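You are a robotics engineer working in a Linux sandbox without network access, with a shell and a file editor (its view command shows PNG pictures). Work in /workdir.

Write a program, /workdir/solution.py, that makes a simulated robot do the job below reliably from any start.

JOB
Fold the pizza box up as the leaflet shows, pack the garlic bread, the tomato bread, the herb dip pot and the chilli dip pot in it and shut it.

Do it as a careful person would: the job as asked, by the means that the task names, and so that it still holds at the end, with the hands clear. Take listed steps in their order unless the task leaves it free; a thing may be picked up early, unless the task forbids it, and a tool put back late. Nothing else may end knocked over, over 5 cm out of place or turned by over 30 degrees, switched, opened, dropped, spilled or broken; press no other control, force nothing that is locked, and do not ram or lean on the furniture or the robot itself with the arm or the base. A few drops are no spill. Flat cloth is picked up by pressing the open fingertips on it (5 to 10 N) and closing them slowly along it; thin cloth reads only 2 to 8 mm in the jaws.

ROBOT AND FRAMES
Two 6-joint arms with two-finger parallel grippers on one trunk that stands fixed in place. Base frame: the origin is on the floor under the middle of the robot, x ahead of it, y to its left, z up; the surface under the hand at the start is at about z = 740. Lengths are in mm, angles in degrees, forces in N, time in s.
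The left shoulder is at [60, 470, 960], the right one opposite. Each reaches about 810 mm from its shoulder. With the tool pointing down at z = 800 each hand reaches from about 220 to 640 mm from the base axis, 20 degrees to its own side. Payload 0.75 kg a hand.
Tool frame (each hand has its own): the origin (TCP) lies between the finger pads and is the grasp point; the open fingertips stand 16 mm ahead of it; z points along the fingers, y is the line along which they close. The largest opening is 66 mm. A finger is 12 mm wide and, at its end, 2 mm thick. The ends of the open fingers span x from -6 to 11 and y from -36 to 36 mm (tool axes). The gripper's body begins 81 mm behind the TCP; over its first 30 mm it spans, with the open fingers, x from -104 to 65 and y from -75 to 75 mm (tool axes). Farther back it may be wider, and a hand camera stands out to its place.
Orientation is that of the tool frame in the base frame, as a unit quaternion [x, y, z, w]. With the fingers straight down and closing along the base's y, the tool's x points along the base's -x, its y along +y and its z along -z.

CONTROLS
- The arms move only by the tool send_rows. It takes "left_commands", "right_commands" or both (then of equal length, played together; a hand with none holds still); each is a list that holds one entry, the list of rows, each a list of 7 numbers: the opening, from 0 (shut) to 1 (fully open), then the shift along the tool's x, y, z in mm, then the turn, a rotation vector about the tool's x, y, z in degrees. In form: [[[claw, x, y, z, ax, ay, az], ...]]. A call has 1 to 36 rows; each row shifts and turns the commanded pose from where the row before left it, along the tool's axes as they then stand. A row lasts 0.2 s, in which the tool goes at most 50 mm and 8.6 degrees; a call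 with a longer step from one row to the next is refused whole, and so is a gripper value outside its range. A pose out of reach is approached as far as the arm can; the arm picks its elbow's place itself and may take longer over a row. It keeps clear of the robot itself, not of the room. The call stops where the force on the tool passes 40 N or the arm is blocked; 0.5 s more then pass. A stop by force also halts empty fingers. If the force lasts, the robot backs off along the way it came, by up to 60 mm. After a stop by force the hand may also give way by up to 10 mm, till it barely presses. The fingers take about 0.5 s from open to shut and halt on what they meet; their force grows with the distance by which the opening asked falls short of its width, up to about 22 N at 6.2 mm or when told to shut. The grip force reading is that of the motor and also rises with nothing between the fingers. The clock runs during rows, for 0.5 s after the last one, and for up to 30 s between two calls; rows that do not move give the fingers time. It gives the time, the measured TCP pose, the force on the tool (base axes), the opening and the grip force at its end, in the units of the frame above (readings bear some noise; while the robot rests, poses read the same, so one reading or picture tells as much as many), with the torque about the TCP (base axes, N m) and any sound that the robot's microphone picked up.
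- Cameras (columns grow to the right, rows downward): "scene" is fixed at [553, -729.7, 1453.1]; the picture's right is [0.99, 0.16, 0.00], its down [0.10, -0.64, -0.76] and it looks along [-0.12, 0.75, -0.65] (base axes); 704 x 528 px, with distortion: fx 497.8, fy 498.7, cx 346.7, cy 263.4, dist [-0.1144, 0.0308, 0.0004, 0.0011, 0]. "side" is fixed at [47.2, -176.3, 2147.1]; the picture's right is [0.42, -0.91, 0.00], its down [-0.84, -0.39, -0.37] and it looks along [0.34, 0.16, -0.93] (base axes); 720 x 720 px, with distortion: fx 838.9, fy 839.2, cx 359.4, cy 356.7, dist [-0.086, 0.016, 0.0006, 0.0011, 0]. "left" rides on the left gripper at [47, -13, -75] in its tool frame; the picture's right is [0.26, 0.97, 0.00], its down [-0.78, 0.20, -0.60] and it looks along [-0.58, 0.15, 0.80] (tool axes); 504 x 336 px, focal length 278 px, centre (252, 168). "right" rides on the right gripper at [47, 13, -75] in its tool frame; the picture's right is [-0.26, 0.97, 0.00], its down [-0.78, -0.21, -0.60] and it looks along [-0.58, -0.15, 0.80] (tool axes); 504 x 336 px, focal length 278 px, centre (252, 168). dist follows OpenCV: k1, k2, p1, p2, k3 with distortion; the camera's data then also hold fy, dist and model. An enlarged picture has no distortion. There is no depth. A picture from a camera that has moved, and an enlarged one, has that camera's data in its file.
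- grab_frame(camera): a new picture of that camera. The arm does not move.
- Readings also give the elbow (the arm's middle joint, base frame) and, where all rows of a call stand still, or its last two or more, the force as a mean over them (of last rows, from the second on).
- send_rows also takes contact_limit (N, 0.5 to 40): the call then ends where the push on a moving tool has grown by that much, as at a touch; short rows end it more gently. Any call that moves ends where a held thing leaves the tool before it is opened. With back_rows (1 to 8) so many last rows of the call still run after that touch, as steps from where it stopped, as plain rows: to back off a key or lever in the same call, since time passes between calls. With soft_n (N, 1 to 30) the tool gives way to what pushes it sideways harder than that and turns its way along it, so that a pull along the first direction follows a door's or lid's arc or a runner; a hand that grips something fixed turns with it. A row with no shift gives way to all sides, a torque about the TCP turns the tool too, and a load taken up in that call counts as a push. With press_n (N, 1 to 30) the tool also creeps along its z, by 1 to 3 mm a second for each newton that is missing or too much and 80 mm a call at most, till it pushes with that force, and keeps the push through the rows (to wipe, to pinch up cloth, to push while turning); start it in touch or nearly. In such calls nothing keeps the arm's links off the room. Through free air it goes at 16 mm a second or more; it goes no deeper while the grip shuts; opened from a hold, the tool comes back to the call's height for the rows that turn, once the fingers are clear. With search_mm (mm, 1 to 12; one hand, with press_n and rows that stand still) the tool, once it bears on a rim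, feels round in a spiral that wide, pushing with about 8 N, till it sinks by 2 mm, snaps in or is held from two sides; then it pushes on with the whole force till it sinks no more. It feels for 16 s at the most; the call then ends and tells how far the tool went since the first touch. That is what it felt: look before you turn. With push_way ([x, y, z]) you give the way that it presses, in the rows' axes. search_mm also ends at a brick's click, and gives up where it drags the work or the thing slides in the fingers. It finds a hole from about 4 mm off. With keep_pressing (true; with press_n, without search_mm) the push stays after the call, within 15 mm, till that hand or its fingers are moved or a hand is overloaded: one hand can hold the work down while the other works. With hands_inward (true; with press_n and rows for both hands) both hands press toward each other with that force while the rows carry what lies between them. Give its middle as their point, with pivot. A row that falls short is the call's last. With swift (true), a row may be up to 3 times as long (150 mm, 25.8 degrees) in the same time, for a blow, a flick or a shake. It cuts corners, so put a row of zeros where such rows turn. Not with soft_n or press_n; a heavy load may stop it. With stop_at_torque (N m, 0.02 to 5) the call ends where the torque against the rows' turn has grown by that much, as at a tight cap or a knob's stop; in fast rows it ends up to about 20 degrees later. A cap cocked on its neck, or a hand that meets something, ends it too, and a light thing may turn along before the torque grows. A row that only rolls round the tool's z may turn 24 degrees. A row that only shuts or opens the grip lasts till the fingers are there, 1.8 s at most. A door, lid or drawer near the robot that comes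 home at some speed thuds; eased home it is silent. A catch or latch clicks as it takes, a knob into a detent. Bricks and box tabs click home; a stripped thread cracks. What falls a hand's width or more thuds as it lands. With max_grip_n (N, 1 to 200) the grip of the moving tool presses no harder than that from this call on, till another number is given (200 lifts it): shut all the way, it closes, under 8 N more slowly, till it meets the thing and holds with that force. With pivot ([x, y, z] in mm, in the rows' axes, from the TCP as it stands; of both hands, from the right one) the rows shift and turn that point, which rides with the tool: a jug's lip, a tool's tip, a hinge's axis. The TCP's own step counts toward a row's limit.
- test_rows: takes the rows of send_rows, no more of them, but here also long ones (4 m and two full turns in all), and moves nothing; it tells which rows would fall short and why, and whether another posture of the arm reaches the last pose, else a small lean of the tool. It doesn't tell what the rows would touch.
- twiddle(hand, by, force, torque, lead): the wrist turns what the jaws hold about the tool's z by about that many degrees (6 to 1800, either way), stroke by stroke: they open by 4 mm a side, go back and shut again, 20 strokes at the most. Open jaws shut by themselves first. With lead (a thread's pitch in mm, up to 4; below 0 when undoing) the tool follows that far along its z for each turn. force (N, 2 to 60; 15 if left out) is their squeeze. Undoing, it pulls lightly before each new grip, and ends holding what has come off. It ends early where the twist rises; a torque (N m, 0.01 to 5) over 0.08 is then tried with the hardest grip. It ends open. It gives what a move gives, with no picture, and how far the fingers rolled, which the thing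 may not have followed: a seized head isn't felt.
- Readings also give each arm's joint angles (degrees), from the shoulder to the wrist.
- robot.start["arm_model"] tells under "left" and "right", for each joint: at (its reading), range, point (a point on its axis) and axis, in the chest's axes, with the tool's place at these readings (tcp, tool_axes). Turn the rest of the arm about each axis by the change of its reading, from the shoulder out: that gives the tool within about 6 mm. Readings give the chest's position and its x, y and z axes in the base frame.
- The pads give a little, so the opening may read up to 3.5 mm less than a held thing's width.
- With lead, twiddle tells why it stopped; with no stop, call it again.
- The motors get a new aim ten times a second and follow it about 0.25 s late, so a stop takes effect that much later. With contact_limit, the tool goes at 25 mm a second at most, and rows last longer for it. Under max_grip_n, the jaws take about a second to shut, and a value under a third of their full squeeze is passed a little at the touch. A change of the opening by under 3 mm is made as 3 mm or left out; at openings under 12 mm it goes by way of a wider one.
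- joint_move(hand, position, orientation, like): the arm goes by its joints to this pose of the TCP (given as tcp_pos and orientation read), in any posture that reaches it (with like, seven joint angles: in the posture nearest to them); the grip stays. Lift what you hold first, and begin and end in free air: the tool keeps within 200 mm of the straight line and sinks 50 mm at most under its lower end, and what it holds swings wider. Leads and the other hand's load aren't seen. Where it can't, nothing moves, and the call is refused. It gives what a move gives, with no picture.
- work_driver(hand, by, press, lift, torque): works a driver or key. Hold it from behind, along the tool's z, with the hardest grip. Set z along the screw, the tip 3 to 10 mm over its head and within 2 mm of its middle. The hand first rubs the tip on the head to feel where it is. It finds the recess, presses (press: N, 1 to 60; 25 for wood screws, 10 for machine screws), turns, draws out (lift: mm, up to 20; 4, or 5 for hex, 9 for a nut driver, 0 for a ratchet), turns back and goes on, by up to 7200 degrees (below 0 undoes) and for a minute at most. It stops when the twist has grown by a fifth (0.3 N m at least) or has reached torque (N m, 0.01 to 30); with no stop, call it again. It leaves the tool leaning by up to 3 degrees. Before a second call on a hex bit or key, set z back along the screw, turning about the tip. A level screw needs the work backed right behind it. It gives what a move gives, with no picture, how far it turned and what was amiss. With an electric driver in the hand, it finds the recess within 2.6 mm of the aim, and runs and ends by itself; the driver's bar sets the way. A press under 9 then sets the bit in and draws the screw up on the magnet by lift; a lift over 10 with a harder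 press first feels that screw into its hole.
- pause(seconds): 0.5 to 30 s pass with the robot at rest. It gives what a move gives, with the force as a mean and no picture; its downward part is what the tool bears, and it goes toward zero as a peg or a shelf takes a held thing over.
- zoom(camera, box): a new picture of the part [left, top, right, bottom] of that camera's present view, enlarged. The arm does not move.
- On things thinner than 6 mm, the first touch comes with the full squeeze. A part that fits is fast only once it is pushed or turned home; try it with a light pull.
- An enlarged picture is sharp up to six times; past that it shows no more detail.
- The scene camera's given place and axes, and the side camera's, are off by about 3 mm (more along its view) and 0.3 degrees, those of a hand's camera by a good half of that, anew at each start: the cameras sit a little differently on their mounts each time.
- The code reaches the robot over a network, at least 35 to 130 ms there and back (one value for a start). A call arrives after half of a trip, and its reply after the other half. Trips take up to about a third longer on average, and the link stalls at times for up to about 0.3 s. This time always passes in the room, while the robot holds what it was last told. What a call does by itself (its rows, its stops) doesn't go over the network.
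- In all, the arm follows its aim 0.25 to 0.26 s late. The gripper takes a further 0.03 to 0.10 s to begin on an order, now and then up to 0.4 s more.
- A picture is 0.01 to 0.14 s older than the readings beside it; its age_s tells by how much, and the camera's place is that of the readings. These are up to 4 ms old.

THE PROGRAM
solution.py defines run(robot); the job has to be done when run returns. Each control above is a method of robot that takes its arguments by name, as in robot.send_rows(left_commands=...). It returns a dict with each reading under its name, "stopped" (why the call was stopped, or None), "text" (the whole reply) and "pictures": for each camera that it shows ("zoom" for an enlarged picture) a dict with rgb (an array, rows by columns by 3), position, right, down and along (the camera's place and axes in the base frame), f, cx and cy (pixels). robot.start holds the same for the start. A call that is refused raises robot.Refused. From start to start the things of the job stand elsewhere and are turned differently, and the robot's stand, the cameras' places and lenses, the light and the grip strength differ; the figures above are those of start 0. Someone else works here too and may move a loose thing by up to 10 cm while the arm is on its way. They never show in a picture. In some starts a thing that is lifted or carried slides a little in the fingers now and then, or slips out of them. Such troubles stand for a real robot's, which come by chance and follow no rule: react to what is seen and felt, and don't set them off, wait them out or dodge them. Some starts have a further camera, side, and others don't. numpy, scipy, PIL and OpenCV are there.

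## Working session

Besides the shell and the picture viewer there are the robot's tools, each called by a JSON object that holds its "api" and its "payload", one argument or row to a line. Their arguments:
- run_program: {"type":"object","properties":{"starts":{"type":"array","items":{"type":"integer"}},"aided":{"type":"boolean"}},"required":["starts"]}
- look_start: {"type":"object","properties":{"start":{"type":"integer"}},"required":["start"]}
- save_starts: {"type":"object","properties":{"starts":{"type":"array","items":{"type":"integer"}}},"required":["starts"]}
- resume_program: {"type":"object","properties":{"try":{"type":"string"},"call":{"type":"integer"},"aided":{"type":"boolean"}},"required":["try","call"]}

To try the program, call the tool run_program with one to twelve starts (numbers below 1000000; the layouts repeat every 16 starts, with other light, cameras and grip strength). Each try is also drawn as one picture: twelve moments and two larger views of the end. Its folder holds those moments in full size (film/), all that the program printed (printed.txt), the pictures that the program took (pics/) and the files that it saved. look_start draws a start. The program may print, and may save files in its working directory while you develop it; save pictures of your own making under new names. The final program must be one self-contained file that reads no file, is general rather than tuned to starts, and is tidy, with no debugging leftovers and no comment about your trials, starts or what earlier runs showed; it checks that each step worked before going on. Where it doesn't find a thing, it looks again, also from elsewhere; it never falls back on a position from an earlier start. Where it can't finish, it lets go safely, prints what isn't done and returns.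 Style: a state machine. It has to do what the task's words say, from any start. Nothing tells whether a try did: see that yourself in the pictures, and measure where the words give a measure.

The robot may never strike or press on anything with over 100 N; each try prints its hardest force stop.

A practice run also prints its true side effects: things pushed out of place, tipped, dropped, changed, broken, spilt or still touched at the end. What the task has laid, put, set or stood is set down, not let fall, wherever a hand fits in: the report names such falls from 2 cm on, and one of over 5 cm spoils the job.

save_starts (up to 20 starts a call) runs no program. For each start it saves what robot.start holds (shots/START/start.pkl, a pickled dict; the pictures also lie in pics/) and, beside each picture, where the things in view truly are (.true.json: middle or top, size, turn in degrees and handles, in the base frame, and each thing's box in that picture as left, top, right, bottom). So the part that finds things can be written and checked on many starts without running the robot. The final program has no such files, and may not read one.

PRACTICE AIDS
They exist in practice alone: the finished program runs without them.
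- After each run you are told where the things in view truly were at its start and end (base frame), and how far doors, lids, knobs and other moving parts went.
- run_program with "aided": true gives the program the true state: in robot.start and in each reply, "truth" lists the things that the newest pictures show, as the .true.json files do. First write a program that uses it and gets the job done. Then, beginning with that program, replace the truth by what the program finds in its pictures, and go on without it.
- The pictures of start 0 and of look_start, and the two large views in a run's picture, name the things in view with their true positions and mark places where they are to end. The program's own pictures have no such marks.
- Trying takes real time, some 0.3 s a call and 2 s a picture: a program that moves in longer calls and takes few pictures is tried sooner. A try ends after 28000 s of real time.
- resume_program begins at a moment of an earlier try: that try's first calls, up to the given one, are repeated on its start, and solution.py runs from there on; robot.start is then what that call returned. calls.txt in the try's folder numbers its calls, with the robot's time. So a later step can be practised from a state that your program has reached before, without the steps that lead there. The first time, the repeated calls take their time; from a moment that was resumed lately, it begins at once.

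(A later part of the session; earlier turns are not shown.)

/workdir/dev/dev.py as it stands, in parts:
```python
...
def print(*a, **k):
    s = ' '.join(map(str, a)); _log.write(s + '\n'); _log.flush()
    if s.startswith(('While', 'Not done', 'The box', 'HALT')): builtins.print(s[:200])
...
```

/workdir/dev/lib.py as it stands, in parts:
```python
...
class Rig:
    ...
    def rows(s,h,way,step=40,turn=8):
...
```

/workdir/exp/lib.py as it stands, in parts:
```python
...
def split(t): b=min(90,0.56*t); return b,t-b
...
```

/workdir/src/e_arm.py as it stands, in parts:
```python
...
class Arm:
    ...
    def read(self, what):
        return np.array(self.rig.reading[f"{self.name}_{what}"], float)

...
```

View /workdir/runs/143_start252/film.png

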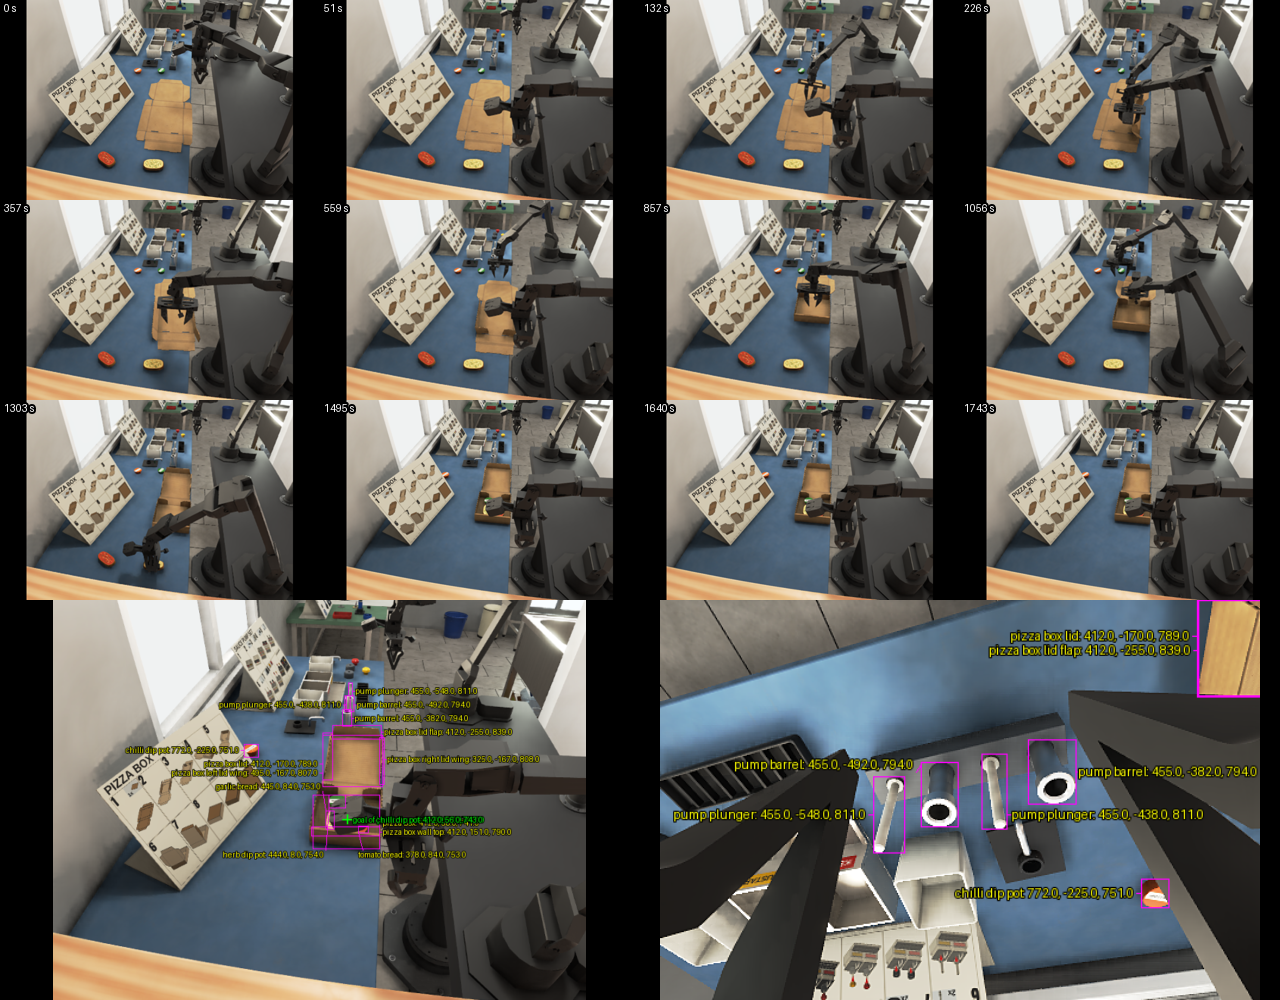

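```bash
cd /workdir && cp solution.py backup/solution_143.py && cp -r src backup/src_143 && cat src/e_arm.py | grep -v DEBUG && sed -n 96,164p src/a_geom.py && cat dev/dry.py
```

```text
# ---------------------------------------------------------------------- arms

OPEN = 66.0
TIP = vec(3, 0, 14)
NO_PUSH = np.zeros(3)
# A station: place, axes, opening, push, the longest step and the fewest rows on the way there,
# and how much more room than usual the hand is to leave the box.
At = namedtuple("At", "p R gap push step rows berth", defaults=(None, None, None, None, None, 1, 0))
FINGER_EDGES = np.array([
    [(7.2, -33.5, 18.53), (-3.77, -33.5, 19.04), Y], [(8.81, 33.5, 14.93), (-1.34, 33.5, 14.91), -Y],
    [(-3.94, -33.6, 16.75), (-9.79, -35, -5.29), Y], [(-1.85, 33.6, 13.43), (-8.19, 35, -6.59), -Y],
    [(5.89, -35.5, 21.54), (11.73, -42, -1.56), X], [(9.28, 34, 13.21), (16.03, 38, -11.88), X]])
# The hand as balls (place from the fingertips, radius): first the shut fingers, then the body.
HAND_BALLS = np.array([(0, s * y, z, r) for s in (1, -1) for y, z, r in ((2, -4, 5), (4, -20, 9), (7, -42, 15), (9, -68, 22))]
                      + [(2, -55, -104, 24), (2, 0, -104, 25), (2, 55, -104, 24), (47, 0, -100, 27),
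                         (-50, 0, -135, 27), (-97, 0, -135, 29), (0, 0, -150, 35), (0, 0, -205, 40)], float)
FINGERS = 8
RADII = np.r_[HAND_BALLS[:, 3], [36] * 5]


class Arm:
    """One arm. Its poses are those of the point midway between the fingertips, as they truly stand."""

    def __init__(self, rig, name):
        self.rig, self.name = rig, name
        self.side = 1 if name == "left" else -1
        self.shoulder = vec(*rig.reading["chest position"]) + rig.reading["arm_model"][name]["point"][1]
        self.error = np.zeros(len(ERROR_SPREAD))
        self.mount = np.zeros(3)
        self.aim = self.lead = self.joints()
        self.sent = self.read_pose()
        self.heading, self.trim = np.zeros(6), np.zeros(6)
        self.gap, self.push = OPEN, NO_PUSH

    def read(self, what):
        return np.array(self.rig.reading[f"{self.name}_{what}"], float)

    def width(self):
        return float(self.read("gripper_width"))

    def read_pose(self):
        return self.read("tcp_pos"), Rotation.from_quat(self.read("orientation")).as_matrix()

    def joints(self):
        rough = np.radians(np.delete(self.read("joint angles"), 2)) * MIRROR[self.name]
        fine = inverse(self.shoulder, *self.read_pose(), rough)
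        return fine if fine is not None and np.abs(fine - rough).max() < 0.02 else rough

    def pose_at(self, q):
        p, R = forward(self.shoulder, q, self.error)
        return p + R @ TIP, R

    def pose(self):
        return self.pose_at(self.joints())

    def aimed(self):
        return self.pose_at(self.aim)

    def balls(self, q, gap, as_read=False):
        """The middles of the balls that stand for hand and forearm."""
        elbow, wrist, tcp, R, _ = links(self.shoulder, q, NO_ERROR if as_read else self.error)
        hand = HAND_BALLS[:, :3] + TIP
        hand[:FINGERS, 1] += np.sign(hand[:FINGERS, 1]) * gap / 2
        return np.r_[tcp + hand @ R.T, wrist + np.outer([0.2, 0.4, 0.6, 0.8, 1], elbow - wrist)]

    def off_the_trunk(self, q, gap):
        """The robot keeps an arm clear of its trunk by the readings, not by where the arm truly is."""
        balls = self.balls(q, gap, as_read=True)
        return (np.maximum(balls[:, 0] - 180, balls[:, 2] - 835) - RADII).min()

    def solve(self, p, R, like=None, rounds=3):
        """The joint readings at which the fingertips stand at a pose, or None if there are none."""
        offsets = np.radians(self.error[:6])
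        q = vec(0, 0, 0, 0, 1, 0) if like is None else like
        tcp, flange = p - R @ TIP, R @ from_rotvec(self.error[18:]).T
        for i in range(rounds):
            tcp = tcp + p - self.pose_at(q)[0] if i else tcp
            q = inverse(self.shoulder, tcp, flange, q + offsets)
            if q is None:
                return None
            q = q - offsets
        return q if np.all(q > LOW + 0.03) and np.all(q < HIGH - 0.03) else None

    def command_for(self, q, push=NO_PUSH):
        """The pose to ask for so that the joints come to q in spite of weight and friction."""
        give = give_way(self.shoulder, q, push)
        lead = q + give
        self.heading = np.where(np.abs(lead - self.lead) > 2e-4, np.sign(lead - self.lead), self.heading)
        self.heading[1:3] = np.where(np.abs(give) > 0.003, np.sign(give), self.heading)[1:3]
        self.aim, self.lead, self.push = q, lead, push
        sag, friction = sag_and_friction(self.shoulder, q)
        return forward(self.shoulder, lead - sag + friction * self.heading + self.trim)

    def rows_to(self, q, gap, push):
        p, R = self.command_for(q, push)
        p0, R0 = self.sent
        w = rotvec(R0.T @ R)
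        n = int(max(np.linalg.norm(p - p0) / 49, np.linalg.norm(w) / 8.5)) + 1
        self.sent, self.gap = (p, R), gap
        return [[float(np.clip(gap / OPEN, 0, 1)), *((R0 @ from_rotvec(w * i / n)).T @ (p - p0) / n).tolist(),
                 *(w / n).tolist()] for i in range(n)]

    def line(self, way, step=25, start=None):
        """Joint readings, openings and pushes along straight lines through a list of stations."""
        (q, gap, push), path = start or (self.aim, self.gap, self.push), []
        p0, R0 = self.pose_at(q)
        for station in way:
            p, R, end_gap, end_push = (old if new is None else new for old, new in zip((p0, R0, gap, push), station))
            w = rotvec(R0.T @ R)
            n = int(max(np.linalg.norm(p - p0) / (station.step or step), np.linalg.norm(w) / 6,
                        np.linalg.norm(end_push - push) / 8, station.rows - 1)) + 1
            for t in np.arange(1, n + 1) / n:
                q = self.solve(p0 + t * (p - p0), R0 @ from_rotvec(t * w), q)
                if q is None:
                    raise Trouble(f"the {self.name} arm cannot reach {np.round(p)}")
                path.append((q, gap + t * (end_gap - gap), push + t * (end_push - push)))
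            p0, R0, gap, push = p, R, end_gap, end_push
        return path

    def sweep(self, start, q, gap, pace=1.0):
        """The same along a straight line in the joints."""
        poses = [self.pose_at(start + t * (q - start)) for t in np.linspace(0, 1, 9)]
        length = sum(max(np.linalg.norm(b[0] - a[0]) / 36, np.linalg.norm(rotvec(a[1].T @ b[1])) / 7)
                     for a, b in zip(poses, poses[1:]))
        n = int(length / pace) + 2
        return [(start + t * (q - start), gap, NO_PUSH) for t in np.arange(1, n + 1) / n]

    def move(self, *way, step=25, **options):
        self.rig.play({self: self.line(way, step)}, **options)

    def grip(self, gap, rows=1, **options):
        self.rig.play({self: [(self.aim, gap, self.push)] * rows}, **options)

    def leave(self, gap=None, up=60, **options):
        """Stops pushing, sets the opening and goes straight up."""
        self.move(At(gap=gap, push=NO_PUSH, rows=3), At(self.aimed()[0] + up * Z), **options)

    def settle(self, within=0.8):
        """Takes out what is left between the aim and the readings. The hand must be free."""
        for _ in range(3):
            miss = self.aim - self.joints()
            if np.linalg.norm(self.pose()[0] - self.aimed()[0]) < within:
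                break
            matters = np.abs(miss) > np.radians([0.04, 0.04, 0.06, 0.12, 0.12, 0.5])
            self.heading = np.where(matters, np.sign(miss), self.heading)
            self.trim = np.clip(self.trim + 0.8 * miss * matters, -0.012, 0.012)
            self.grip(self.gap)

    def is_astray(self):
        """Whether a free hand stands somewhere else than it was sent."""
        (p, R), (aim, aimed_axes) = self.pose(), self.aimed()
        return np.linalg.norm(p - aim) > 15 or np.linalg.norm(rotvec(R @ aimed_axes.T)) > 3.5

    def resync(self):
        """After a stop the commanded pose is not known: sets it anew where the hand stands."""
        self.aim = self.lead = self.joints()
        self.heading, self.trim = np.zeros(6), np.zeros(6)
        self.sent = p, R = self.command_for(self.aim)
        try:
            self.rig.call("joint_move", hand=self.name, position=p.tolist(),
                          orientation=Rotation.from_matrix(R).as_quat().tolist(),
                          like=np.insert(np.degrees(self.aim * MIRROR[self.name]), 2, 0).tolist())
        except self.rig.robot.Refused:
            self.sent = self.read_pose()

    def shot(self):
        """A picture from the hand's camera, with the camera's place in the tool's frame, and the joints."""
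        view = self.rig.view(self.name)
        p, R = self.read_pose()
        view.doubt = vec(0.4, 0.4, 1.2)
        return view.placed(R.T @ (view.p - p), R.T @ view.R), self.joints()

    def in_room(self, view, q):
        p, R = forward(self.shoulder, q, self.error)
        return view.placed(p + R @ (view.p + self.mount), R @ view.R)

    def view(self):
        return self.in_room(*self.shot())

    def find_mount(self, views):
        """Measures where the camera sits from the outline of the open fingers in its pictures."""
        mirror = vec(1, self.side, 1)
        t = np.linspace(0.12, 0.88, 10)[:, None]
        P = np.concatenate([a + t * (b - a) for a, b, _ in FINGER_EDGES]) * mirror
        along = np.repeat([unit(b - a) for a, b, _ in FINGER_EDGES], len(t), 0) * mirror
        out = np.repeat(FINGER_EDGES[:, 2], len(t), 0) * mirror
        bright = np.percentile([v.rgb.max(-1) for v in views], 70, axis=0).astype(np.float32)
        dark = -cv2.GaussianBlur(bright, (0, 0), 0.7)
        view = views[0].placed(np.mean([v.p for v in views], 0), views[0].R)
        x = np.zeros(3)
        for reach in (18, 10, 5, 3):
            q, n = view.placed(view.p + x, view.R).normals(P, along, out)
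            offset, found = steepest(*falls(dark, np.zeros(dark.shape), q, n, reach), 15)
            hits = q + offset[:, None] * n
            for _ in range(4):
                r, J = jacobian(lambda x: ((view.placed(view.p + x, view.R).project(P) - hits) * n).sum(1), x)
                w = found / (1 + (4 * r / reach)**2)
                x = x - np.linalg.solve(J.T @ (J * w[:, None]) + 0.05 * np.eye(3), J.T @ (w * r))
        self.mount = x

    def calibrate(self, shots, blank):
        """Fits the arm's build errors to pictures of the flat blank. Returns how many pictures agree."""
        self.find_mount([view for view, _ in shots])
        for reaches, spread in (((45, 32, 22, 14, 8, 5, 3), (12, 5)), ((20, 12, 6, 3), (8, 2.5)), ((6, 3, 3), (6, 1.5))):
            sightings = []
            for view, q in shots:
                tcp, R = forward(self.shoulder, q, self.error)
                x, information, count = fit_camera(self.in_room(view, q), blank, tcp, reaches, spread)
                if count > 28:
                    doubt = np.linalg.inv(information + 1e-4 * np.eye(6)) + np.diag(np.repeat([0.35, 0.1], 3)**2)
                    weight = np.linalg.cholesky(np.linalg.inv(doubt)).T
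                    sightings.append((q, tcp + x[:3], from_rotvec(x[3:]) @ R, weight))
            if not sightings:
                return 0

            def misfit(e):
                poses = [forward(self.shoulder, q, e) for q, *_ in sightings]
                return np.concatenate([weight @ np.r_[p - tcp, rotvec(R @ seen.T)]
                                       for (p, R), (_, tcp, seen, weight) in zip(poses, sightings)] + [e / ERROR_SPREAD])

            fit = least_squares(misfit, self.error, loss="soft_l1", max_nfev=25)
            self.error = fit.x
        misses = np.linalg.norm(fit.fun[:6 * len(sightings)].reshape(-1, 6), axis=1)
        return int((misses < 5).sum())


def fit_camera(view, box, about, reaches, spread):
    """Shifts and turns a camera about a point till the box's outline fits its picture.

    Returns the correction, its information matrix and how many edge points fit."""
    x, prior = np.zeros(6), np.diag(1 / np.repeat(spread, 3)**2)
    for reach in reaches:
        seen = view.moved(x, about)
        edges = box.edges(seen)
        offset, found = find_edges(seen, edges, reach)
        found &= edges.outer
        P, n, hits = edges.P[found], edges.n[found], (edges.q + offset[:, None] * edges.n)[found]
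        for _ in range(4):
            r, J = jacobian(lambda x: ((view.moved(x, about).project(P) - hits) * n).sum(1), x)
            w = 1 / (1 + (6 * r / reach)**2)**2 / (0.17 * reach)**2
            information = J.T @ (J * w[:, None])
            x = x - np.linalg.solve(information + prior, J.T @ (w * r) + prior @ x)
    return x, information, int((np.abs(r) < 0.8).sum())


class Rig:
    """The robot: its newest readings and its two arms."""

    def __init__(self, robot):
        self.robot, self.reading = robot, robot.start
        self.clicks = 0
        self.gains = {camera: colour_gain(picture["rgb"]) for camera, picture in robot.start["pictures"].items()}
        self.left, self.right = self.arms = [Arm(self, name) for name in HANDS]

    def call(self, control, **arguments):
        reply = getattr(self.robot, control)(**arguments)
        if "left_tcp_pos" in reply:
            self.reading = reply
        lines = reply["text"].split("\n")
        self.clicks += sum(line.count("click") for line in lines if line.startswith("heard"))
        cut_short = reply.get("stopped") or "".join(line for line in lines if "out of reach" in line)
        if cut_short and control != "joint_move":
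            for arm in self.arms:
                arm.gap = arm.gap if arm.gap == 0 else arm.width()
                arm.resync()
            raise Stopped(cut_short)
        return reply

    def view(self, camera):
        return View(self.call("grab_frame", camera=camera)["pictures"][camera], self.gains[camera])

    def wait(self, seconds):
        self.call("pause", seconds=seconds)

    def play(self, paths, **options):
        """Plays joint paths of one arm or both."""
        rows = {arm: [] for arm in paths}
        for i in range(max(map(len, paths.values()))):
            parts = {arm: arm.rows_to(*path[min(i, len(path) - 1)]) for arm, path in paths.items()}
            for arm, part in parts.items():
                rows[arm] += part + [[part[-1][0]] + [0.0] * 6] * (max(map(len, parts.values())) - len(part))
        for i in range(0, max(map(len, rows.values())), 36):
            self.call("send_rows", **{f"{arm.name}_commands": [r[i:i + 36]] for arm, r in rows.items()}, **options)


# ---------------------------------------------------------------- kinematics

MIRROR = {"left": vec(-1, 1, 1, -1, 1, -1), "right": np.ones(6)}
LOW = np.radians([-175, -104, 2, -175, -105, -175])
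HIGH = np.radians([175, 70, 178, 175, 126, 175])
UPPER, FORE, HAND = vec(60, 0, 300), 300.0, 199.8
FLANGE = np.array([[0, 0, 1], [0, 1, 0], [-1, 0, 0.0]])
ERROR_SPREAD = np.r_[1.5, 0.7, 0.7, 4, 2, 4, 5, 5, 3, 4, 2, 2, 1, 1, 1, 2, 2, 2, 0.2, 0.2, 0.2]
STIFFNESS = vec(2.0, 4.6, 4.0, 1.65, 2.2, 0.5)
NO_ERROR = np.zeros(len(ERROR_SPREAD))


def links(shoulder, q, e=NO_ERROR):
    """Elbow, wrist, TCP, tool axes and joint axes of an arm whose build is off by e."""
    q = q + np.radians(e[:6])
    r1 = rz(q[0])
    r2 = r1 @ ry(q[1])
    r3 = r2 @ ry(q[2] - math.pi / 2)
    r4 = r3 @ rx(q[3])
    r5 = r4 @ ry(q[4])
    r6 = r5 @ rx(q[5])
    elbow = shoulder + e[6:9] + r1[:, 0] * e[9] + r2 @ UPPER + r2[:, 2] * e[10]
    wrist = elbow + r3[:, 0] * (FORE + e[11]) + r4 @ e[12:15]
    R = r6 @ FLANGE
    tcp = wrist + R[:, 2] * HAND + R @ e[15:18]
    if e is not NO_ERROR:
        R = R @ from_rotvec(e[18:])
    return elbow, wrist, tcp, R, np.array([Z, r2[:, 1], r3[:, 1], r4[:, 0], r5[:, 1], r6[:, 0]])


def forward(shoulder, q, e=NO_ERROR):
    return links(shoulder, q, e)[2:4]


def inverse(shoulder, p, R, like):
    """The joint angles of a pose with the wrist set as in `like`, or None if it is out of reach."""
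    w = p - HAND * R[:, 2] - shoulder
    out = math.hypot(w[0], w[1])
    d, upper, bend = math.hypot(out, w[2]), np.linalg.norm(UPPER), math.atan2(UPPER[0], UPPER[2])
    if not 100 < d < upper + FORE - 0.1:
        return None
    q1 = math.atan2(w[1], w[0])
    q2 = math.atan2(out, w[2]) - math.acos((upper**2 + d * d - FORE**2) / (2 * upper * d)) - bend
    q3 = math.pi - math.acos((upper**2 + FORE**2 - d * d) / (2 * upper * FORE)) + bend
    M = (rz(q1) @ ry(q2 + q3 - math.pi / 2)).T @ R @ FLANGE.T
    q = vec(q1, q2, q3, math.atan2(M[1, 0], -M[2, 0]), math.acos(max(-1, min(1, M[0, 0]))),
            math.atan2(M[0, 1], M[0, 2]))
    if like[4] < 0:
        q[3:] = q[3] - math.copysign(math.pi, q[3]), -q[4], q[5] + math.pi
    q[5] += 2 * math.pi * round((like[5] - q[5]) / (2 * math.pi))
    return q


def give_way(shoulder, q, force):
    """How far each joint's aim has to lie beyond it for the fingertips to push with a force."""
    elbow, wrist, tcp, R, axes = links(shoulder, q)
    levers = (tcp + 16 * R[:, 2] - np.array([shoulder, shoulder, elbow, wrist, wrist, wrist])) / 1000
    return np.radians((np.cross(levers, force) * axes).sum(1) / STIFFNESS)


def sag_and_friction(shoulder, q):
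    """How far each joint gives way to the arm's weight, and half of its dead band."""
    elbow, wrist, tcp, R, axes = links(shoulder, q)
    arms = np.array([elbow - shoulder, wrist - elbow, tcp - wrist, 100 * R[:, 0]]) / 1000
    give = np.array([[0, 0, 0, 0], [3.35, 2.05, 0.88, 0], [0, 1.58, 0.65, 0],
                     [0, 0, 2.47, -0.91], [0, 0, 1.85, -1.07], [0, 0, 0, 0]])
    sag = (np.cross(give @ arms, -Z) * axes).sum(1)
    return np.radians(sag), np.radians([0.26, 0.13 + 0.51 * abs(sag[1]), 0.45, 0.17, 0.15, 0.3])

"""dry run of the planning from a saved state: dry.py run call [until]"""
import sys, os, glob, time
os.makedirs('/tmp/dry', exist_ok=True); os.chdir('/tmp/dry')
__name__ = 'devmod'
for f in sorted(glob.glob('/workdir/src/*.py')) + ['/workdir/dev/dev.py']: exec(compile(open(f).read(), f, 'exec'))
def print(*a, **k): builtins.print(*a)
DEV.update(resume=(sys.argv[1], int(sys.argv[2])), until=(sys.argv[3:] or [None])[0], max_trouble=0)
class Robot:
    class Refused(Exception): pass
    start = dict(time_s=0)
def call(self, control, **kw):
    self.n += 1
    if control == 'send_rows':
        for k, v in kw.items():
            if k.endswith('commands'):
                rows = np.array(v[0]); assert len(rows) <= 36 and np.linalg.norm(rows[:, 1:4], axis=1).max() <= 50 and np.linalg.norm(rows[:, 4:], axis=1).max() <= 8.6
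        self.reading['time_s'] += 0.2 * len(rows) + 0.5
    return dict(stopped=None, text='')
Rig.call = call
Arm.joints = lambda self: self.aim
def width(self):
    st = [f.name for f in traceback.extract_stack()]
    return self.gap if self.gap > 0 else 45 if 'pack' in st and 'slide_box' not in st else 60 if 'pry' in st else 8
Arm.width = width
Arm.read = lambda self, what: np.zeros(3)
def look(self, arm, leeway=4):
    self.rig.n += 1; self.box = self.box.folded({k: v[0] for k, v in self.unsure.items()}); self.unsure = {}
Worker.look = look
Job.find_thing = lambda self, *a: 0
Arm.view = lambda self: None
_tabs = Folder.press_tabs_home
Folder.press_tabs_home = lambda self: _tabs(self) or self.unsure.update({"front wall": (88, 4), "wall top": (86, 4), "inner wall": (94, 6)})
DEBUG_TELL = DEBUG_SNAP = DEBUG_MISS = DEBUG_W = lambda *a: None
def DEBUG_STATE(job, state):
    print(f"== {state} @{job.rig.n} t={job.rig.reading['time_s']:.0f} cpu={time.time() - DEV['t0']:.0f}", job.box.state[:3])
    if state == DEV['until']: raise _Halt
if os.environ.get('EXTRA'): exec(open(os.environ['EXTRA']).read())
run(Robot())
```

```bash
cd /workdir && cat dev/dev.py | cut -c1-200 | sed -n 1,140p; cat src/d_room.py | grep -v DEBUG; ls dev; sed -n 170,212p runs/142_start5042/log.txt | cut -c1-170
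```

```text
# development helpers, appended after the src modules
import pickle, os, time, glob, sys, types, traceback
np.set_printoptions(precision=1, suppress=True, linewidth=200)
DEV = dict(stop=None, resume=None, max_trouble=3, until=None)
class _Halt(BaseException): pass
import builtins
_log = open('log.txt', 'w')
def print(*a, **k):
    s = ' '.join(map(str, a)); _log.write(s + '\n'); _log.flush()
    if s.startswith(('While', 'Not done', 'The box', 'HALT')): builtins.print(s[:200])
def DEBUG(*a):
    if a: print(*a)
_call = Rig.call
_seen = Counter()
def _logged(self, control, **kw):
    self.n = n = getattr(self, 'n', 0) + 1
    try: r = _call(self, control, **kw)
    except Stopped as e:
        print('  STOP', n, control, str(e)[:250].replace('(the readings are from after the stop); the commanded pose is now the measured one', '')); raise
    except self.robot.Refused as e:
        self.n -= 1; print('  REFUSED', n, control, str(e)[:150]); raise
    if r.get('pictures') and 'truth' in r: self.tr = {t['name']: t for t in r['truth']}
    if r.get('stopped'): print('  STOP', self.n, r['stopped'][:150])
    for l in r['text'].split('\n'):
        if l.strip() and not l.startswith(('left_', 'right_', 'time_s', 'chest', 'stops so far', 'left joints', 'right joints')) and control not in ('grab_frame', 'zoom'):
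            key = ''.join(c for c in l if not c.isdigit())[:25]
            _seen[key] += 1
            if _seen[key] < 6 or 'heard' in l: print('  >>', self.n, l[:220])
    return r
Rig.call = _logged
SHORT = {'base': 'tip', 'near wall': 'nW', 'far wall': 'fW', 'near front ear': 'nFE', 'far front ear': 'fFE', 'near back ear': 'nBE', 'far back ear': 'fBE', 'front wall': 'FW', 'wall top': 'WT', 'inne
def _true(rig):
    T = getattr(rig, 'tr', {}); out = {}
    for name in NAMES:
        k = 'pizza box ' + name.replace('near wall', 'right side').replace('far wall', 'left side').replace('near', 'right').replace('far', 'left').replace('wing', 'lid wing').replace('flap', 'lid fla
        if k in T and 'now' in T[k]: out[name] = T[k]['now']
    b = T.get('pizza box')
    if b: out['base'] = b['tilt']; out['pose'] = vec(*b['centre'][:2], b['yaw'] % 360 - 180)
    return out
def _plain(v): return dict(rgb=v.rgb, p=v.p, R=v.R, f=v.f, c=v.c, dist=v.dist, doubt=v.doubt, gain=v.gain)
_vinit = View.__init__
def _vi(self, picture, gain=1): _vinit(self, picture, gain); self.gain = gain
View.__init__ = _vi
_view = Arm.view
def _keep(self):
    self.last = _view(self); return self.last
Arm.view = _keep
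def DEBUG_LOOK(job, arm, seen, leeway, views=None):
    T = _true(job.rig); b = seen.box; n = job.rig.n
    pickle.dump(dict(views=[_plain(v) for v in views or [arm.last]], before=job.box.state, leeway=leeway, unsure=job.unsure, after=b.state, true=T), open(f'look_{n:04d}.pkl', 'wb'))
    show = [k for k in NAMES if k in job.unsure or (k in T and abs(T[k] - b[k]) > (12 if 'ear' in k else 5) and not (job.locked and k in ('wall top', 'inner wall')))]
    print(f"  look {n} {arm.name[0] if arm else '*'} {seen.share:.2f}/{seen.count}", b.state[:3], 'err', (b.state[:3] - T['pose']) if 'pose' in T else '',
          ' '.join(f"{SHORT[k]} {b[k]:.0f}" + (f"/{T[k]:.0f}" if k in T else '') for k in show))
_w = []
def DEBUG_W(arm, end=False):
    _w.append(round(arm.width(), 1))
    if end: print('   w', *_w); _w.clear()
def DEBUG_MISS(job, arm): print('   miss', (arm.pose()[0] - arm.aimed()[0]) @ job.box.B, 'F', arm.read('contact_force') @ job.box.B)
def snap(job, P, half=170, cam='side'):
    rig = job.rig; v = View(DEV['pics0'][cam]); q = v.project(np.array(P, float)); w, h = v.size
    r = half * v.f[0] / np.linalg.norm(P - v.p)
    return rig.call('zoom', camera=cam, box=[int(max(0, q[0] - r * w / h)), int(max(0, q[1] - r)), int(min(w, q[0] + r * w / h)), int(min(h, q[1] + r))])
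def DEBUG_SNAP(job, tag):
    if not hasattr(job.rig, 'tr'): return
    T = {}
    for cam in ('side', 'scene'): snap(job, job.box.P(0, -50, 80), 190, cam); T.update(_true(job.rig))
    print('  snap', job.rig.n, tag, T.get('pose'), ' '.join(f"{SHORT[k]} {T[k]:.0f}" for k in NAMES if k in T and 'ear' not in k))
def tell(job, tag, arm=None, at=(0, 60, 30), half=150, cams=('side',)):
    T = {}
    for cam in cams: snap(job, job.box.P(*at), half, cam); T.update(_true(job.rig))
    s = f"{job.rig.n} {tag} {T.get('pose')} " + ' '.join(f"{SHORT[k]} {T[k]:.0f}" for k in NAMES if k in T and abs(T[k]) > 0.6)
    if arm: s += f" | p{(arm.pose()[0] - job.box.origin) @ job.box.B} d{(arm.pose()[0] - arm.aimed()[0]) @ job.box.B} w{arm.width()} F{(arm.read('contact_force') @ job.box.B).round()}"
    print(s)
def DEBUG_TELL(job, *a, **k):
    if hasattr(job.rig, 'tr'): tell(job, *a, **k)
def DEBUG_SURVEY(job, seen): print('survey', job.box.state[:3], seen.share, seen.count, _true(job.rig).get('pose'))
def DEBUG_ROOM(job, found):
    print('edge', job.room.edge, *[f"{t.name[:4]} {t.x:.0f},{t.y:.0f},{t.yaw:.0f} s{t.score:.2f};" for t in found])
    pickle.dump(([_plain(v) for v in job.views], job.box.state), open('survey.pkl', 'wb'))
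    h = (job.room.distance < 0).sum(2); cv2.imwrite('room.png', cv2.resize(cv2.applyColorMap((h * 6).astype(np.uint8), cv2.COLORMAP_JET)[::-1, ::-1], None, fx=4, fy=4, interpolation=0))
def DEBUG_THING(job, t):
    T = getattr(job.rig, 'tr', {}).get(t.name)
    pickle.dump(dict(views=[_plain(a.last) for a in job.rig.arms if getattr(a, "last", None)], box=job.box.state, seen=tuple(t), true=T), open(f'thing_{job.rig.n:04d}.pkl', 'wb'))
    print(f"  thing {job.rig.n} {t.name[:4]} {t.x:.0f},{t.y:.0f},{t.yaw:.0f} s{t.score:.2f}", T and (T['centre'], T['yaw'], T['tilt']))
def _reg():
    m = types.ModuleType('devmod'); sys.modules['devmod'] = m
    for k, v in list(globals().items()):
        if isinstance(v, type) and v.__module__ in (__name__, 'devmod', 'builtins') and k in ('Job', 'Folder', 'Worker', 'Rig', 'Arm', 'View', 'Box', 'Room', 'Thing'): v.__module__ = 'devmod'; setattr
def DEBUG_START(job):
    DEV['t0'] = time.time(); DEV['troubles'] = 0
    if DEV['resume']:
        _reg(); robot = DEV['robot']
        if isinstance(DEV['resume'], list):
            def far(c):
                r = pickle.load(open(glob.glob(f'/workdir/runs/{c[0]}/state_{c[1]}.pkl')[0], 'rb'))[0].rig.reading
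                return abs(r['time_s'] - robot.start['time_s']) + sum(np.abs(np.subtract(r[k], robot.start[k])).sum() for k in ('left_tcp_pos', 'right_tcp_pos'))
            DEV['resume'] = min(DEV['resume'], key=far)
        run, n = DEV['resume']; print('resume', run, n)
        old, state, DEV['pics0'] = pickle.load(open(glob.glob(f'/workdir/runs/{run}/state_{n}.pkl')[0], 'rb'))
        job.just_found = False; job.__dict__.update(old.__dict__); job.rig.robot, job.rig.reading = robot, robot.start
        if not hasattr(job.rig, 'gains'): job.rig.gains = {c: colour_gain(cv2.imread(glob.glob(f'/workdir/runs/{run}')[0] + f'/pics/000_{c}.png')[..., ::-1]) for c in ('left', 'right', 'scene')}
        r = Room(); job.room.x, job.room.y, job.room.z = r.x, r.y, r.z
        if 'exp' in DEV: DEV['exp'](job); raise _Halt
        return state
    DEV['pics0'] = {k: v for k, v in job.rig.robot.start['pictures'].items() if k in ('side', 'scene')}
    return 'survey'
def DEBUG_STATE(job, state):
    rig = job.rig; n = getattr(rig, 'n', 0)
    if n and state != 'find_things':
        _reg(); robot, rig.robot = rig.robot, None
        keep = [a.__dict__.pop('last', None) for a in rig.arms]; big = {k: job.room.__dict__.pop(k) for k in 'xyz'}
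        job.room.distance = job.room.distance.astype(np.float32); sc = job.scene; job.scene = sc.placed(sc.p, sc.R)
        for k in ('rgb', 'smooth', 'light', 'warm', 'hidden', 'card', 'table', 'evidence'): job.scene.__dict__.pop(k, None)
        pickle.dump((job, state, DEV['pics0']), open(f'state_{n}.pkl', 'wb')); rig.robot = robot; job.room.__dict__.update(big)
        for a, k in zip(rig.arms, keep): a.last = k
    print(f"== {state} @{n} t={rig.reading['time_s']:.0f} real={time.time() - DEV['t0']:.0f}", flush=True)
    if state == DEV['until']:
        if 'then' in DEV: DEV['then'](job)
        raise _Halt
def DEBUG_TROUBLE(job):
    print('   at', ' < '.join(f.name for f in traceback.extract_tb(sys.exc_info()[2])[:0:-1]))
    try: DEBUG_SNAP(job, 'trouble')
    except Exception as e: print(e)
    DEV['troubles'] += 1
    if DEV['troubles'] > DEV['max_trouble']: raise _Halt
_run = run
def run(robot):
    DEV['robot'] = robot
    if DEV.get('auto') and robot.start['time_s'] < 1: DEV['resume'] = None
    if DEV['resume']: Job.__init__ = lambda self, robot: None
    try: _run(robot)
    except _Halt: print('HALT')
    except Exception: print(traceback.format_exc()); raise
# ------------------------------------------------------ the things to be packed

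# Length, width and height, and the place in the box.
THINGS = {"garlic bread": (vec(89, 48, 20), (35, 27)), "tomato bread": (vec(89, 48, 20), (-35, 27)),
          "herb dip pot": (vec(53, 53, 22), (35, -50)), "chilli dip pot": (vec(53, 53, 22), (-35, -50))}


class Thing(namedtuple("Thing", "name x y yaw score")):
    """A bread or a pot where it was seen. A bread's length lies along `yaw`."""

    @property
    def is_bread(self):
        return "bread" in self.name

    @property
    def p(self):
        return vec(self.x, self.y, TABLE)

    def ring(self, z, scale=1.0):
        a = np.linspace(0, 2 * math.pi, 28, endpoint=False)
        round_ = np.column_stack([np.cos(a), np.sin(a), 0 * a])
        shape = np.sign(round_) * np.abs(round_)**(0.75 if self.is_bread else 1) * THINGS[self.name][0] / 2
        return self.p + z * Z + scale * shape @ rz(math.radians(self.yaw)).T


def strange(view, box):
    """Up to 1 where a picture shows something that is neither table nor card, -1 on those, 0 on the robot."""
    chroma = np.log((view.smooth[..., ::2] + 8) / (view.smooth[..., 1:2] + 8))
    coloured = np.maximum(view.card, (chroma < -0.12).all(-1))
    pale = np.clip((view.smooth.min(-1) - 130) / 60, 0, 1)
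    result = np.maximum(coloured, 0.7 * pale) * (1 - view.table) - view.table
    on_box = cv2.dilate(view.mask(box.polygons()), np.ones((5, 5))) > 0
    if (on_box & (view.card > 0.5)).sum() > 200:
        plain = on_box & (view.card > 0.5)
        off = chroma - np.median(chroma[plain], 0)
        deeper, other = off @ [0.8, -0.6], off @ [0.6, 0.8]
        lit = view.light > np.median(view.light[plain]) - 0.25
        odd = np.maximum(np.maximum(np.abs(other) / 0.09, -deeper / 0.18), deeper / np.where(lit, 0.16, 0.4))
        result = np.where(on_box, np.clip(3 * (odd - 1), -1, 1) * (1 - view.table) * (1 - view.hidden), result)
    return result.astype(np.float32)


def search_thing(views, box, name, around, reach, taken):
    """The best match for a thing's shape within `reach` of a place, other than the things `taken`."""
    mm, n = 3.0, int(reach / 3) + 24
    corner, shape = around[:2] - n * mm, (2 * n + 1, 2 * n + 1)
    maps = [strange(view, box) for view in views]
    tops = np.array([view.from_above(m, corner, shape, mm, TABLE + 20) for view, m in zip(views, maps)])
    evidence = (tops.sum(0) / np.maximum(np.abs(tops).sum(0), 0.7)).astype(np.float32)
    places = corner + mm * np.indices(shape).transpose(1, 2, 0)
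    allowed = np.linalg.norm(places - around[:2], axis=-1) <= reach
    for other in taken:
        allowed &= np.linalg.norm(places - other.p[:2], axis=-1) > 42
    best = Thing(name, *around[:2], 0, -1)
    for yaw in range(0, 180, 10) if best.is_bread else [0]:
        inner = np.zeros((47, 47), np.uint8)
        cv2.fillPoly(inner, [np.round(Thing(name, 0, 0, yaw, 0).ring(0)[:, 1::-1] / mm + 23).astype(np.int32)], 1)
        rim = cv2.dilate(inner, cv2.getStructuringElement(cv2.MORPH_ELLIPSE, (11, 11))) - inner
        kernel = (inner / inner.sum() - rim / rim.sum()).astype(np.float32) / 2
        score = np.where(allowed, cv2.filter2D(evidence, -1, kernel, borderType=cv2.BORDER_CONSTANT), -1)
        at = np.unravel_index(np.argmax(score), shape)
        if score[at] > best.score:
            best = Thing(name, *places[at], yaw, score[at])

    def covered(x):
        thing, total = best._replace(x=x[0], y=x[1], yaw=x[2]), 0
        body = np.r_[thing.ring(THINGS[name][0][2], 0.97), thing.ring(2, 0.97 if thing.is_bread else 0.82)]
        for view, m in zip(views, maps):
            if view.depth(body).min() > 20:
                mask = np.zeros(m.shape, np.uint8)
                cv2.fillConvexPoly(mask, cv2.convexHull(((view.project(body) - 0.5) * 16).astype(np.int32)), 1, shift=4)
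                total += m[mask > 0].sum()
        return total - 0.5 * ((x - best[1:4])**2).sum()

    return Thing(name, *climb(covered, vec(*best[1:4]), [X, Y, 2 * Z][:2 + best.is_bread], 4, 0.5), best.score)


def redness(views, thing):
    """How much more red than green the top of a thing looks."""
    values = []
    for view in views:
        q = view.project(np.concatenate([thing.ring(20, scale) for scale in (0.3, 0.55, 0.8)]))
        red, green = (sample(view.smooth[..., c], q) + 8 for c in (0, 1))
        values += np.log(red / green)[(sample(view.hidden, q, 0, 1) == 0) & (sample(view.table, q) < 0.5)].tolist()
    return np.mean(values) if values else 0.0


def search_things(views, box):
    """Finds four things on the table. The longer two are the breads, and colour tells the rest."""
    names, spots = list(THINGS), []
    for _ in names:
        spots.append(max((search_thing(views, box, name, vec(500, y), 330, spots) for name in names[::2] for y in (330, -160)),
                         key=lambda thing: thing.score))
    matches = sorted(([search_thing(views, box, name, spot.p, 20, []) for name in names[::2]] for spot in spots),
                     key=lambda match: match[1].score - match[0].score)
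    found = [thing for kind in (0, 1) for thing in sorted((match[kind] for match in matches[2 * kind:2 * kind + 2]),
                                                          key=lambda thing: redness(views, thing))]
    return [thing._replace(name=name) for name, thing in zip(names, found)]


# ------------------------------------------------------------------ the room

class Room:
    """What stands in the hands' way. A place is free once the table has been seen through it."""

    CORNER, SHAPE, CELL = vec(100, -700, TABLE), (80, 140, 42), 10.0

    def __init__(self):
        self.x, self.y, self.z = self.CORNER[:, None, None, None] + self.CELL * np.indices(self.SHAPE)
        self.free = np.zeros(self.SHAPE, bool)
        self.blue = np.zeros(self.SHAPE[:2], bool)
        self.things = {}
        self.edge = None
        self.set_solid((self.x > 590 + 0.35 * (self.z - TABLE)) | (self.y < -340) & (self.z < TABLE + 160))

    def set_solid(self, solid):
        """Only at the back of the table does anything stand as high as the hands travel."""
        solid = solid & ((self.z < TABLE + 160) | (self.x > 570))
        robot = (self.x < 195) & (self.z < 865)
        outside, inside = (distance_transform_edt(part) * self.CELL for part in (~(solid | robot), solid | robot))
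        self.distance = np.where(outside > 0, outside - self.CELL / 2, self.CELL / 2 - inside)

    def carve(self, view, box):
        through = cv2.erode(np.maximum(view.table, view.card * view.mask(box.polygons())), np.ones((3, 3)))
        self.blue |= view.from_above(view.table, self.CORNER, self.SHAPE[:2], self.CELL, TABLE) > 0.9
        for k, z in enumerate(self.z[0, 0]):
            if z < view.p[2] - 30:
                self.free[..., k] |= view.from_above(through, self.CORNER, self.SHAPE[:2], self.CELL, z) > 0.9

    def build(self):
        """What is not free and stands on the table is solid. It may lean away from the robot."""
        rows = self.blue.sum(0) > 8
        self.edge = np.percentile(self.x[self.blue.argmax(0), 0, 0][rows], 25) - self.CELL / 2
        floor = ~self.free[..., 0] & (self.x[..., 0] > self.edge + 25)
        for thing in self.things.values():
            floor &= np.hypot(self.x[..., 0] - thing.x, self.y[..., 0] - thing.y) > THINGS[thing.name][0][0] / 2 + 28
        solid = np.zeros(self.SHAPE, bool)
        solid[..., 0] = cv2.morphologyEx(floor.astype(np.uint8), cv2.MORPH_OPEN, np.ones((3, 3)))
        for k in range(1, self.SHAPE[2]):
            solid[..., k] = ~self.free[..., k] & (solid[..., k - 1] | np.roll(solid[..., k - 1], k % 2, 0))
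        self.set_solid(solid)

    def distances(self, P):
        return map_coordinates(self.distance, ((P - self.CORNER) / self.CELL).T, order=1, mode="nearest")

    def is_solid(self, p):
        return self.distances(p[None])[0] < 0

    def clearance(self, P, radii=0.0, but=None):
        """The least distance of some balls from what stands in the room, but for one of the things."""
        least = (self.distances(P) - radii).min()
        for thing in self.things.values():
            if thing.name != but and np.abs(P - thing.p).max(1).min() < 130:
                least = min(least, (cdist(P, thing.ring(12, 0.8)).min(1) - radii).min() - 8)
        return least


__pycache__
base.py
bluemap.py
body.py
cardmap.py
cast.py
cast2.py
cast3.py
casts.py
casts2.py
chk.py
dev.py
dry.py
dryall.sh
fitk.py
flat.py
grid.py
holdstats.py
kin.py
last.sh
lay.py
lib.py
lockfix.py
lockfix2.py
log.sh
looks.py
mos.py
off.py
ortho.py
pressstats.py
prystats.py
regress.py
rethings.py
retrack.py
series.py
sub.py
thingview.py
vis.py
wb2.py
wbstats.py
why.py
why2.py
z.sh
== pack @624 t=1381 real=909
  thing 627 garl 472,464,164 s0.95 None
  thing 629 garl 472,464,164 s0.91 None
  thing 634 garl 470,464,165 s0.74 None
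   w 41.9
  look 638 r 0.97/274 [400.6 139.8  -1.3] err  
   w 40.9
  look 650 l 0.96/100 [400.6 139.9  -1.1] err  
  thing 651 garl 436,155,88 s0.78 None
== pack @651 t=1420 real=932
  thing 653 toma 677,418,166 s0.94 None
  thing 655 toma 678,418,169 s0.90 None
  thing 660 toma 677,418,168 s0.69 None
   w 42.1
  look 664 r 0.97/272 [400.5 139.7  -1.3] err  
   w 38.9
  look 676 l 0.97/110 [401.  140.3  -1.3] err  
  thing 677 toma 367,161,88 s0.86 None
== pack @677 t=1470 real=965
  thing 680 herb 411,-298,0 s0.90 None
slide [401.  140.3  -1.3] to [387. 110.   0.]
  look 683 l 0.90/27 [400.8 140.2  -1.1] err  
   pinch the front wall 8.4
  look 691 l 0.96/102 [384.7 107.2  -0.2] err  
   posture right 12 13
  thing 694 herb 410,-298,0 s0.86 None
  thing 697 herb 411,-298,0 s0.85 None
   w 49.6
  look 701 l 0.97/105 [385.1 107.1  -0.3] err  
   w 49.5
  look 713 r 0.82/148 [385.6 107.7  -0.7] err  
  thing 714 herb 420,60,0 s0.80 None
== pack @714 t=1545 real=1013
  thing 716 chil 597,-286,0 s0.92 None
  thing 718 chil 599,-285,0 s0.91 None
  thing 723 chil 599,-286,0 s0.84 None
   w 49.6
  look 727 l 0.96/105 [385.1 106.4  -0.5] err  
   w 49.6
  look 739 r 0.85/173 [385.3 107.7  -0.6] err  
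  thing 740 chil 349,56,0 s0.80 None
== pack @740 t=1589 real=1037
== swing_lid @740 t=1589 real=1037
```

```bash
cd /workdir && cat > /tmp/mv.py <<'EOF'
import glob,re,numpy as np
SH={'garl':(60,470),'toma':(60,470),'herb':(60,-470),'chil':(60,-470)}
tot=0; rows=[]
for log in sorted(glob.glob('/workdir/runs/1[0-4]?_start*/log.txt')):
    t=open(log).read(); m=re.search(r'^edge .*$',t,re.M)
    if not m or '== pack' not in t: continue
    tot+=1
    first={a:np.array([float(b),float(c)]) for a,b,c in re.findall(r'(garl|toma|herb|chil) (-?\d+),(-?\d+),',m.group(0))}
    for k in first:
        seen=[np.array([float(b),float(c)]) for b,c,s in re.findall(r'thing \d+ '+k+r' (-?\d+),(-?\d+),-?\d+ s([\d.]+)',t) if float(s)>0.6]
        for p in seen[:-1]:
            d=np.linalg.norm(p-first[k])
            if 15<d<125: rows.append((log.split('/')[3],k,first[k],p,round(d),round(np.linalg.norm(first[k]-SH[k])),round(np.linalg.norm(p-SH[k])))); break
print(tot,len(rows))
for r in rows: print(*r)
EOF
python3 /tmp/mv.py; cat dev/lay.py | head -30; cat dev/why2.py | head -40
```

```text
87 20
110_start169 toma [574. 474.] [502. 508.] 80 514 444
110_start171 chil [ 690. -156.] [ 624. -181.] 71 704 634
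114_start176 garl [558. 353.] [537. 296.] 61 512 508
114_start179 herb [ 397. -301.] [ 444. -324.] 52 377 411
114_start183 chil [ 589. -271.] [ 616. -318.] 54 565 576
114_start184 chil [ 694. -242.] [ 709. -239.] 15 674 689
114_start188 garl [468. 417.] [424. 446.] 53 411 365
128_start196 toma [468. 372.] [534. 314.] 88 420 499
129_start201 garl [370. 473.] [452. 510.] 90 310 394
129_start208 chil [ 620. -312.] [ 592. -254.] 64 582 574
131_start222 chil [ 670. -260.] [ 734. -282.] 68 645 700
133_start226 herb [ 393. -293.] [ 348. -258.] 57 377 358
133_start227 chil [ 651. -184.] [ 661. -124.] 61 657 693
133_start232 herb [ 526. -305.] [ 552. -352.] 54 494 506
133_start232 chil [ 690. -244.] [ 713. -181.] 67 669 714
133_start233 garl [382. 478.] [358. 412.] 70 322 304
136_start234 herb [ 349. -288.] [ 283. -318.] 72 342 270
136_start235 herb [ 520. -306.] [ 606. -333.] 90 488 563
136_start237 toma [522. 387.] [490. 462.] 82 469 430
142_start244 toma [464. 368.] [560. 384.] 97 417 507
import json,glob,pickle,numpy as np,cv2
exec(open('/workdir/src/a_geom.py').read()); exec(open('/workdir/src/b_cam.py').read()); exec(open('/workdir/src/d_blank.py').read())
def truth(n):
    T={}
    for f in glob.glob(f'/workdir/shots/{n}/pics/*.true.json'):
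        d=json.load(open(f))
        for t in (d if isinstance(d,list) else d['things']): T.setdefault(t['name'],t)
    return T
if __name__=='__main__':
  ims=[]
  for n in range(16):
    T=truth(n); b=T['pizza box']; O=vec(*b['centre']); B=turn(Z,b['yaw']-180)
    S=pickle.load(open(f'/workdir/shots/{n}/start.pkl','rb'))
    print(n,O[:2],(b['yaw'])%360-180,[(k[:4],np.round((vec(*T[k]['centre'])-O)@B)[:2].tolist()) for k in ('herb dip pot','chilli dip pot','garlic bread','tomato bread') if k in T])
    v=View(S['pictures']['side'])
    im=np.stack([top_view(v,v.rgb[...,c].astype(np.float32),vec(150,-450),(220,340),3.0,740,0) for c in range(3)],-1)[::-1,::-1].astype(np.uint8).copy()
    for s in (470,-470): cv2.circle(im,(int(340-(s+450)/3),int(220-(60-150)/3)),int(595/3),(255,0,0),1)
    cv2.putText(im,str(n),(5,20),0,0.7,(255,255,0),2); ims.append(im)
  cv2.imwrite('/tmp/a.png',np.vstack([np.hstack(ims[i*4:i*4+4]) for i in range(4)])[...,::-1])
exec(open('/workdir/dev/why.py').read())
_rel = Worker.release
def release(self):
    was = self.holding; _rel(self)
    if was == 'lid': self.unsure['back wall'] = (2, 12)
Worker.release = release
```

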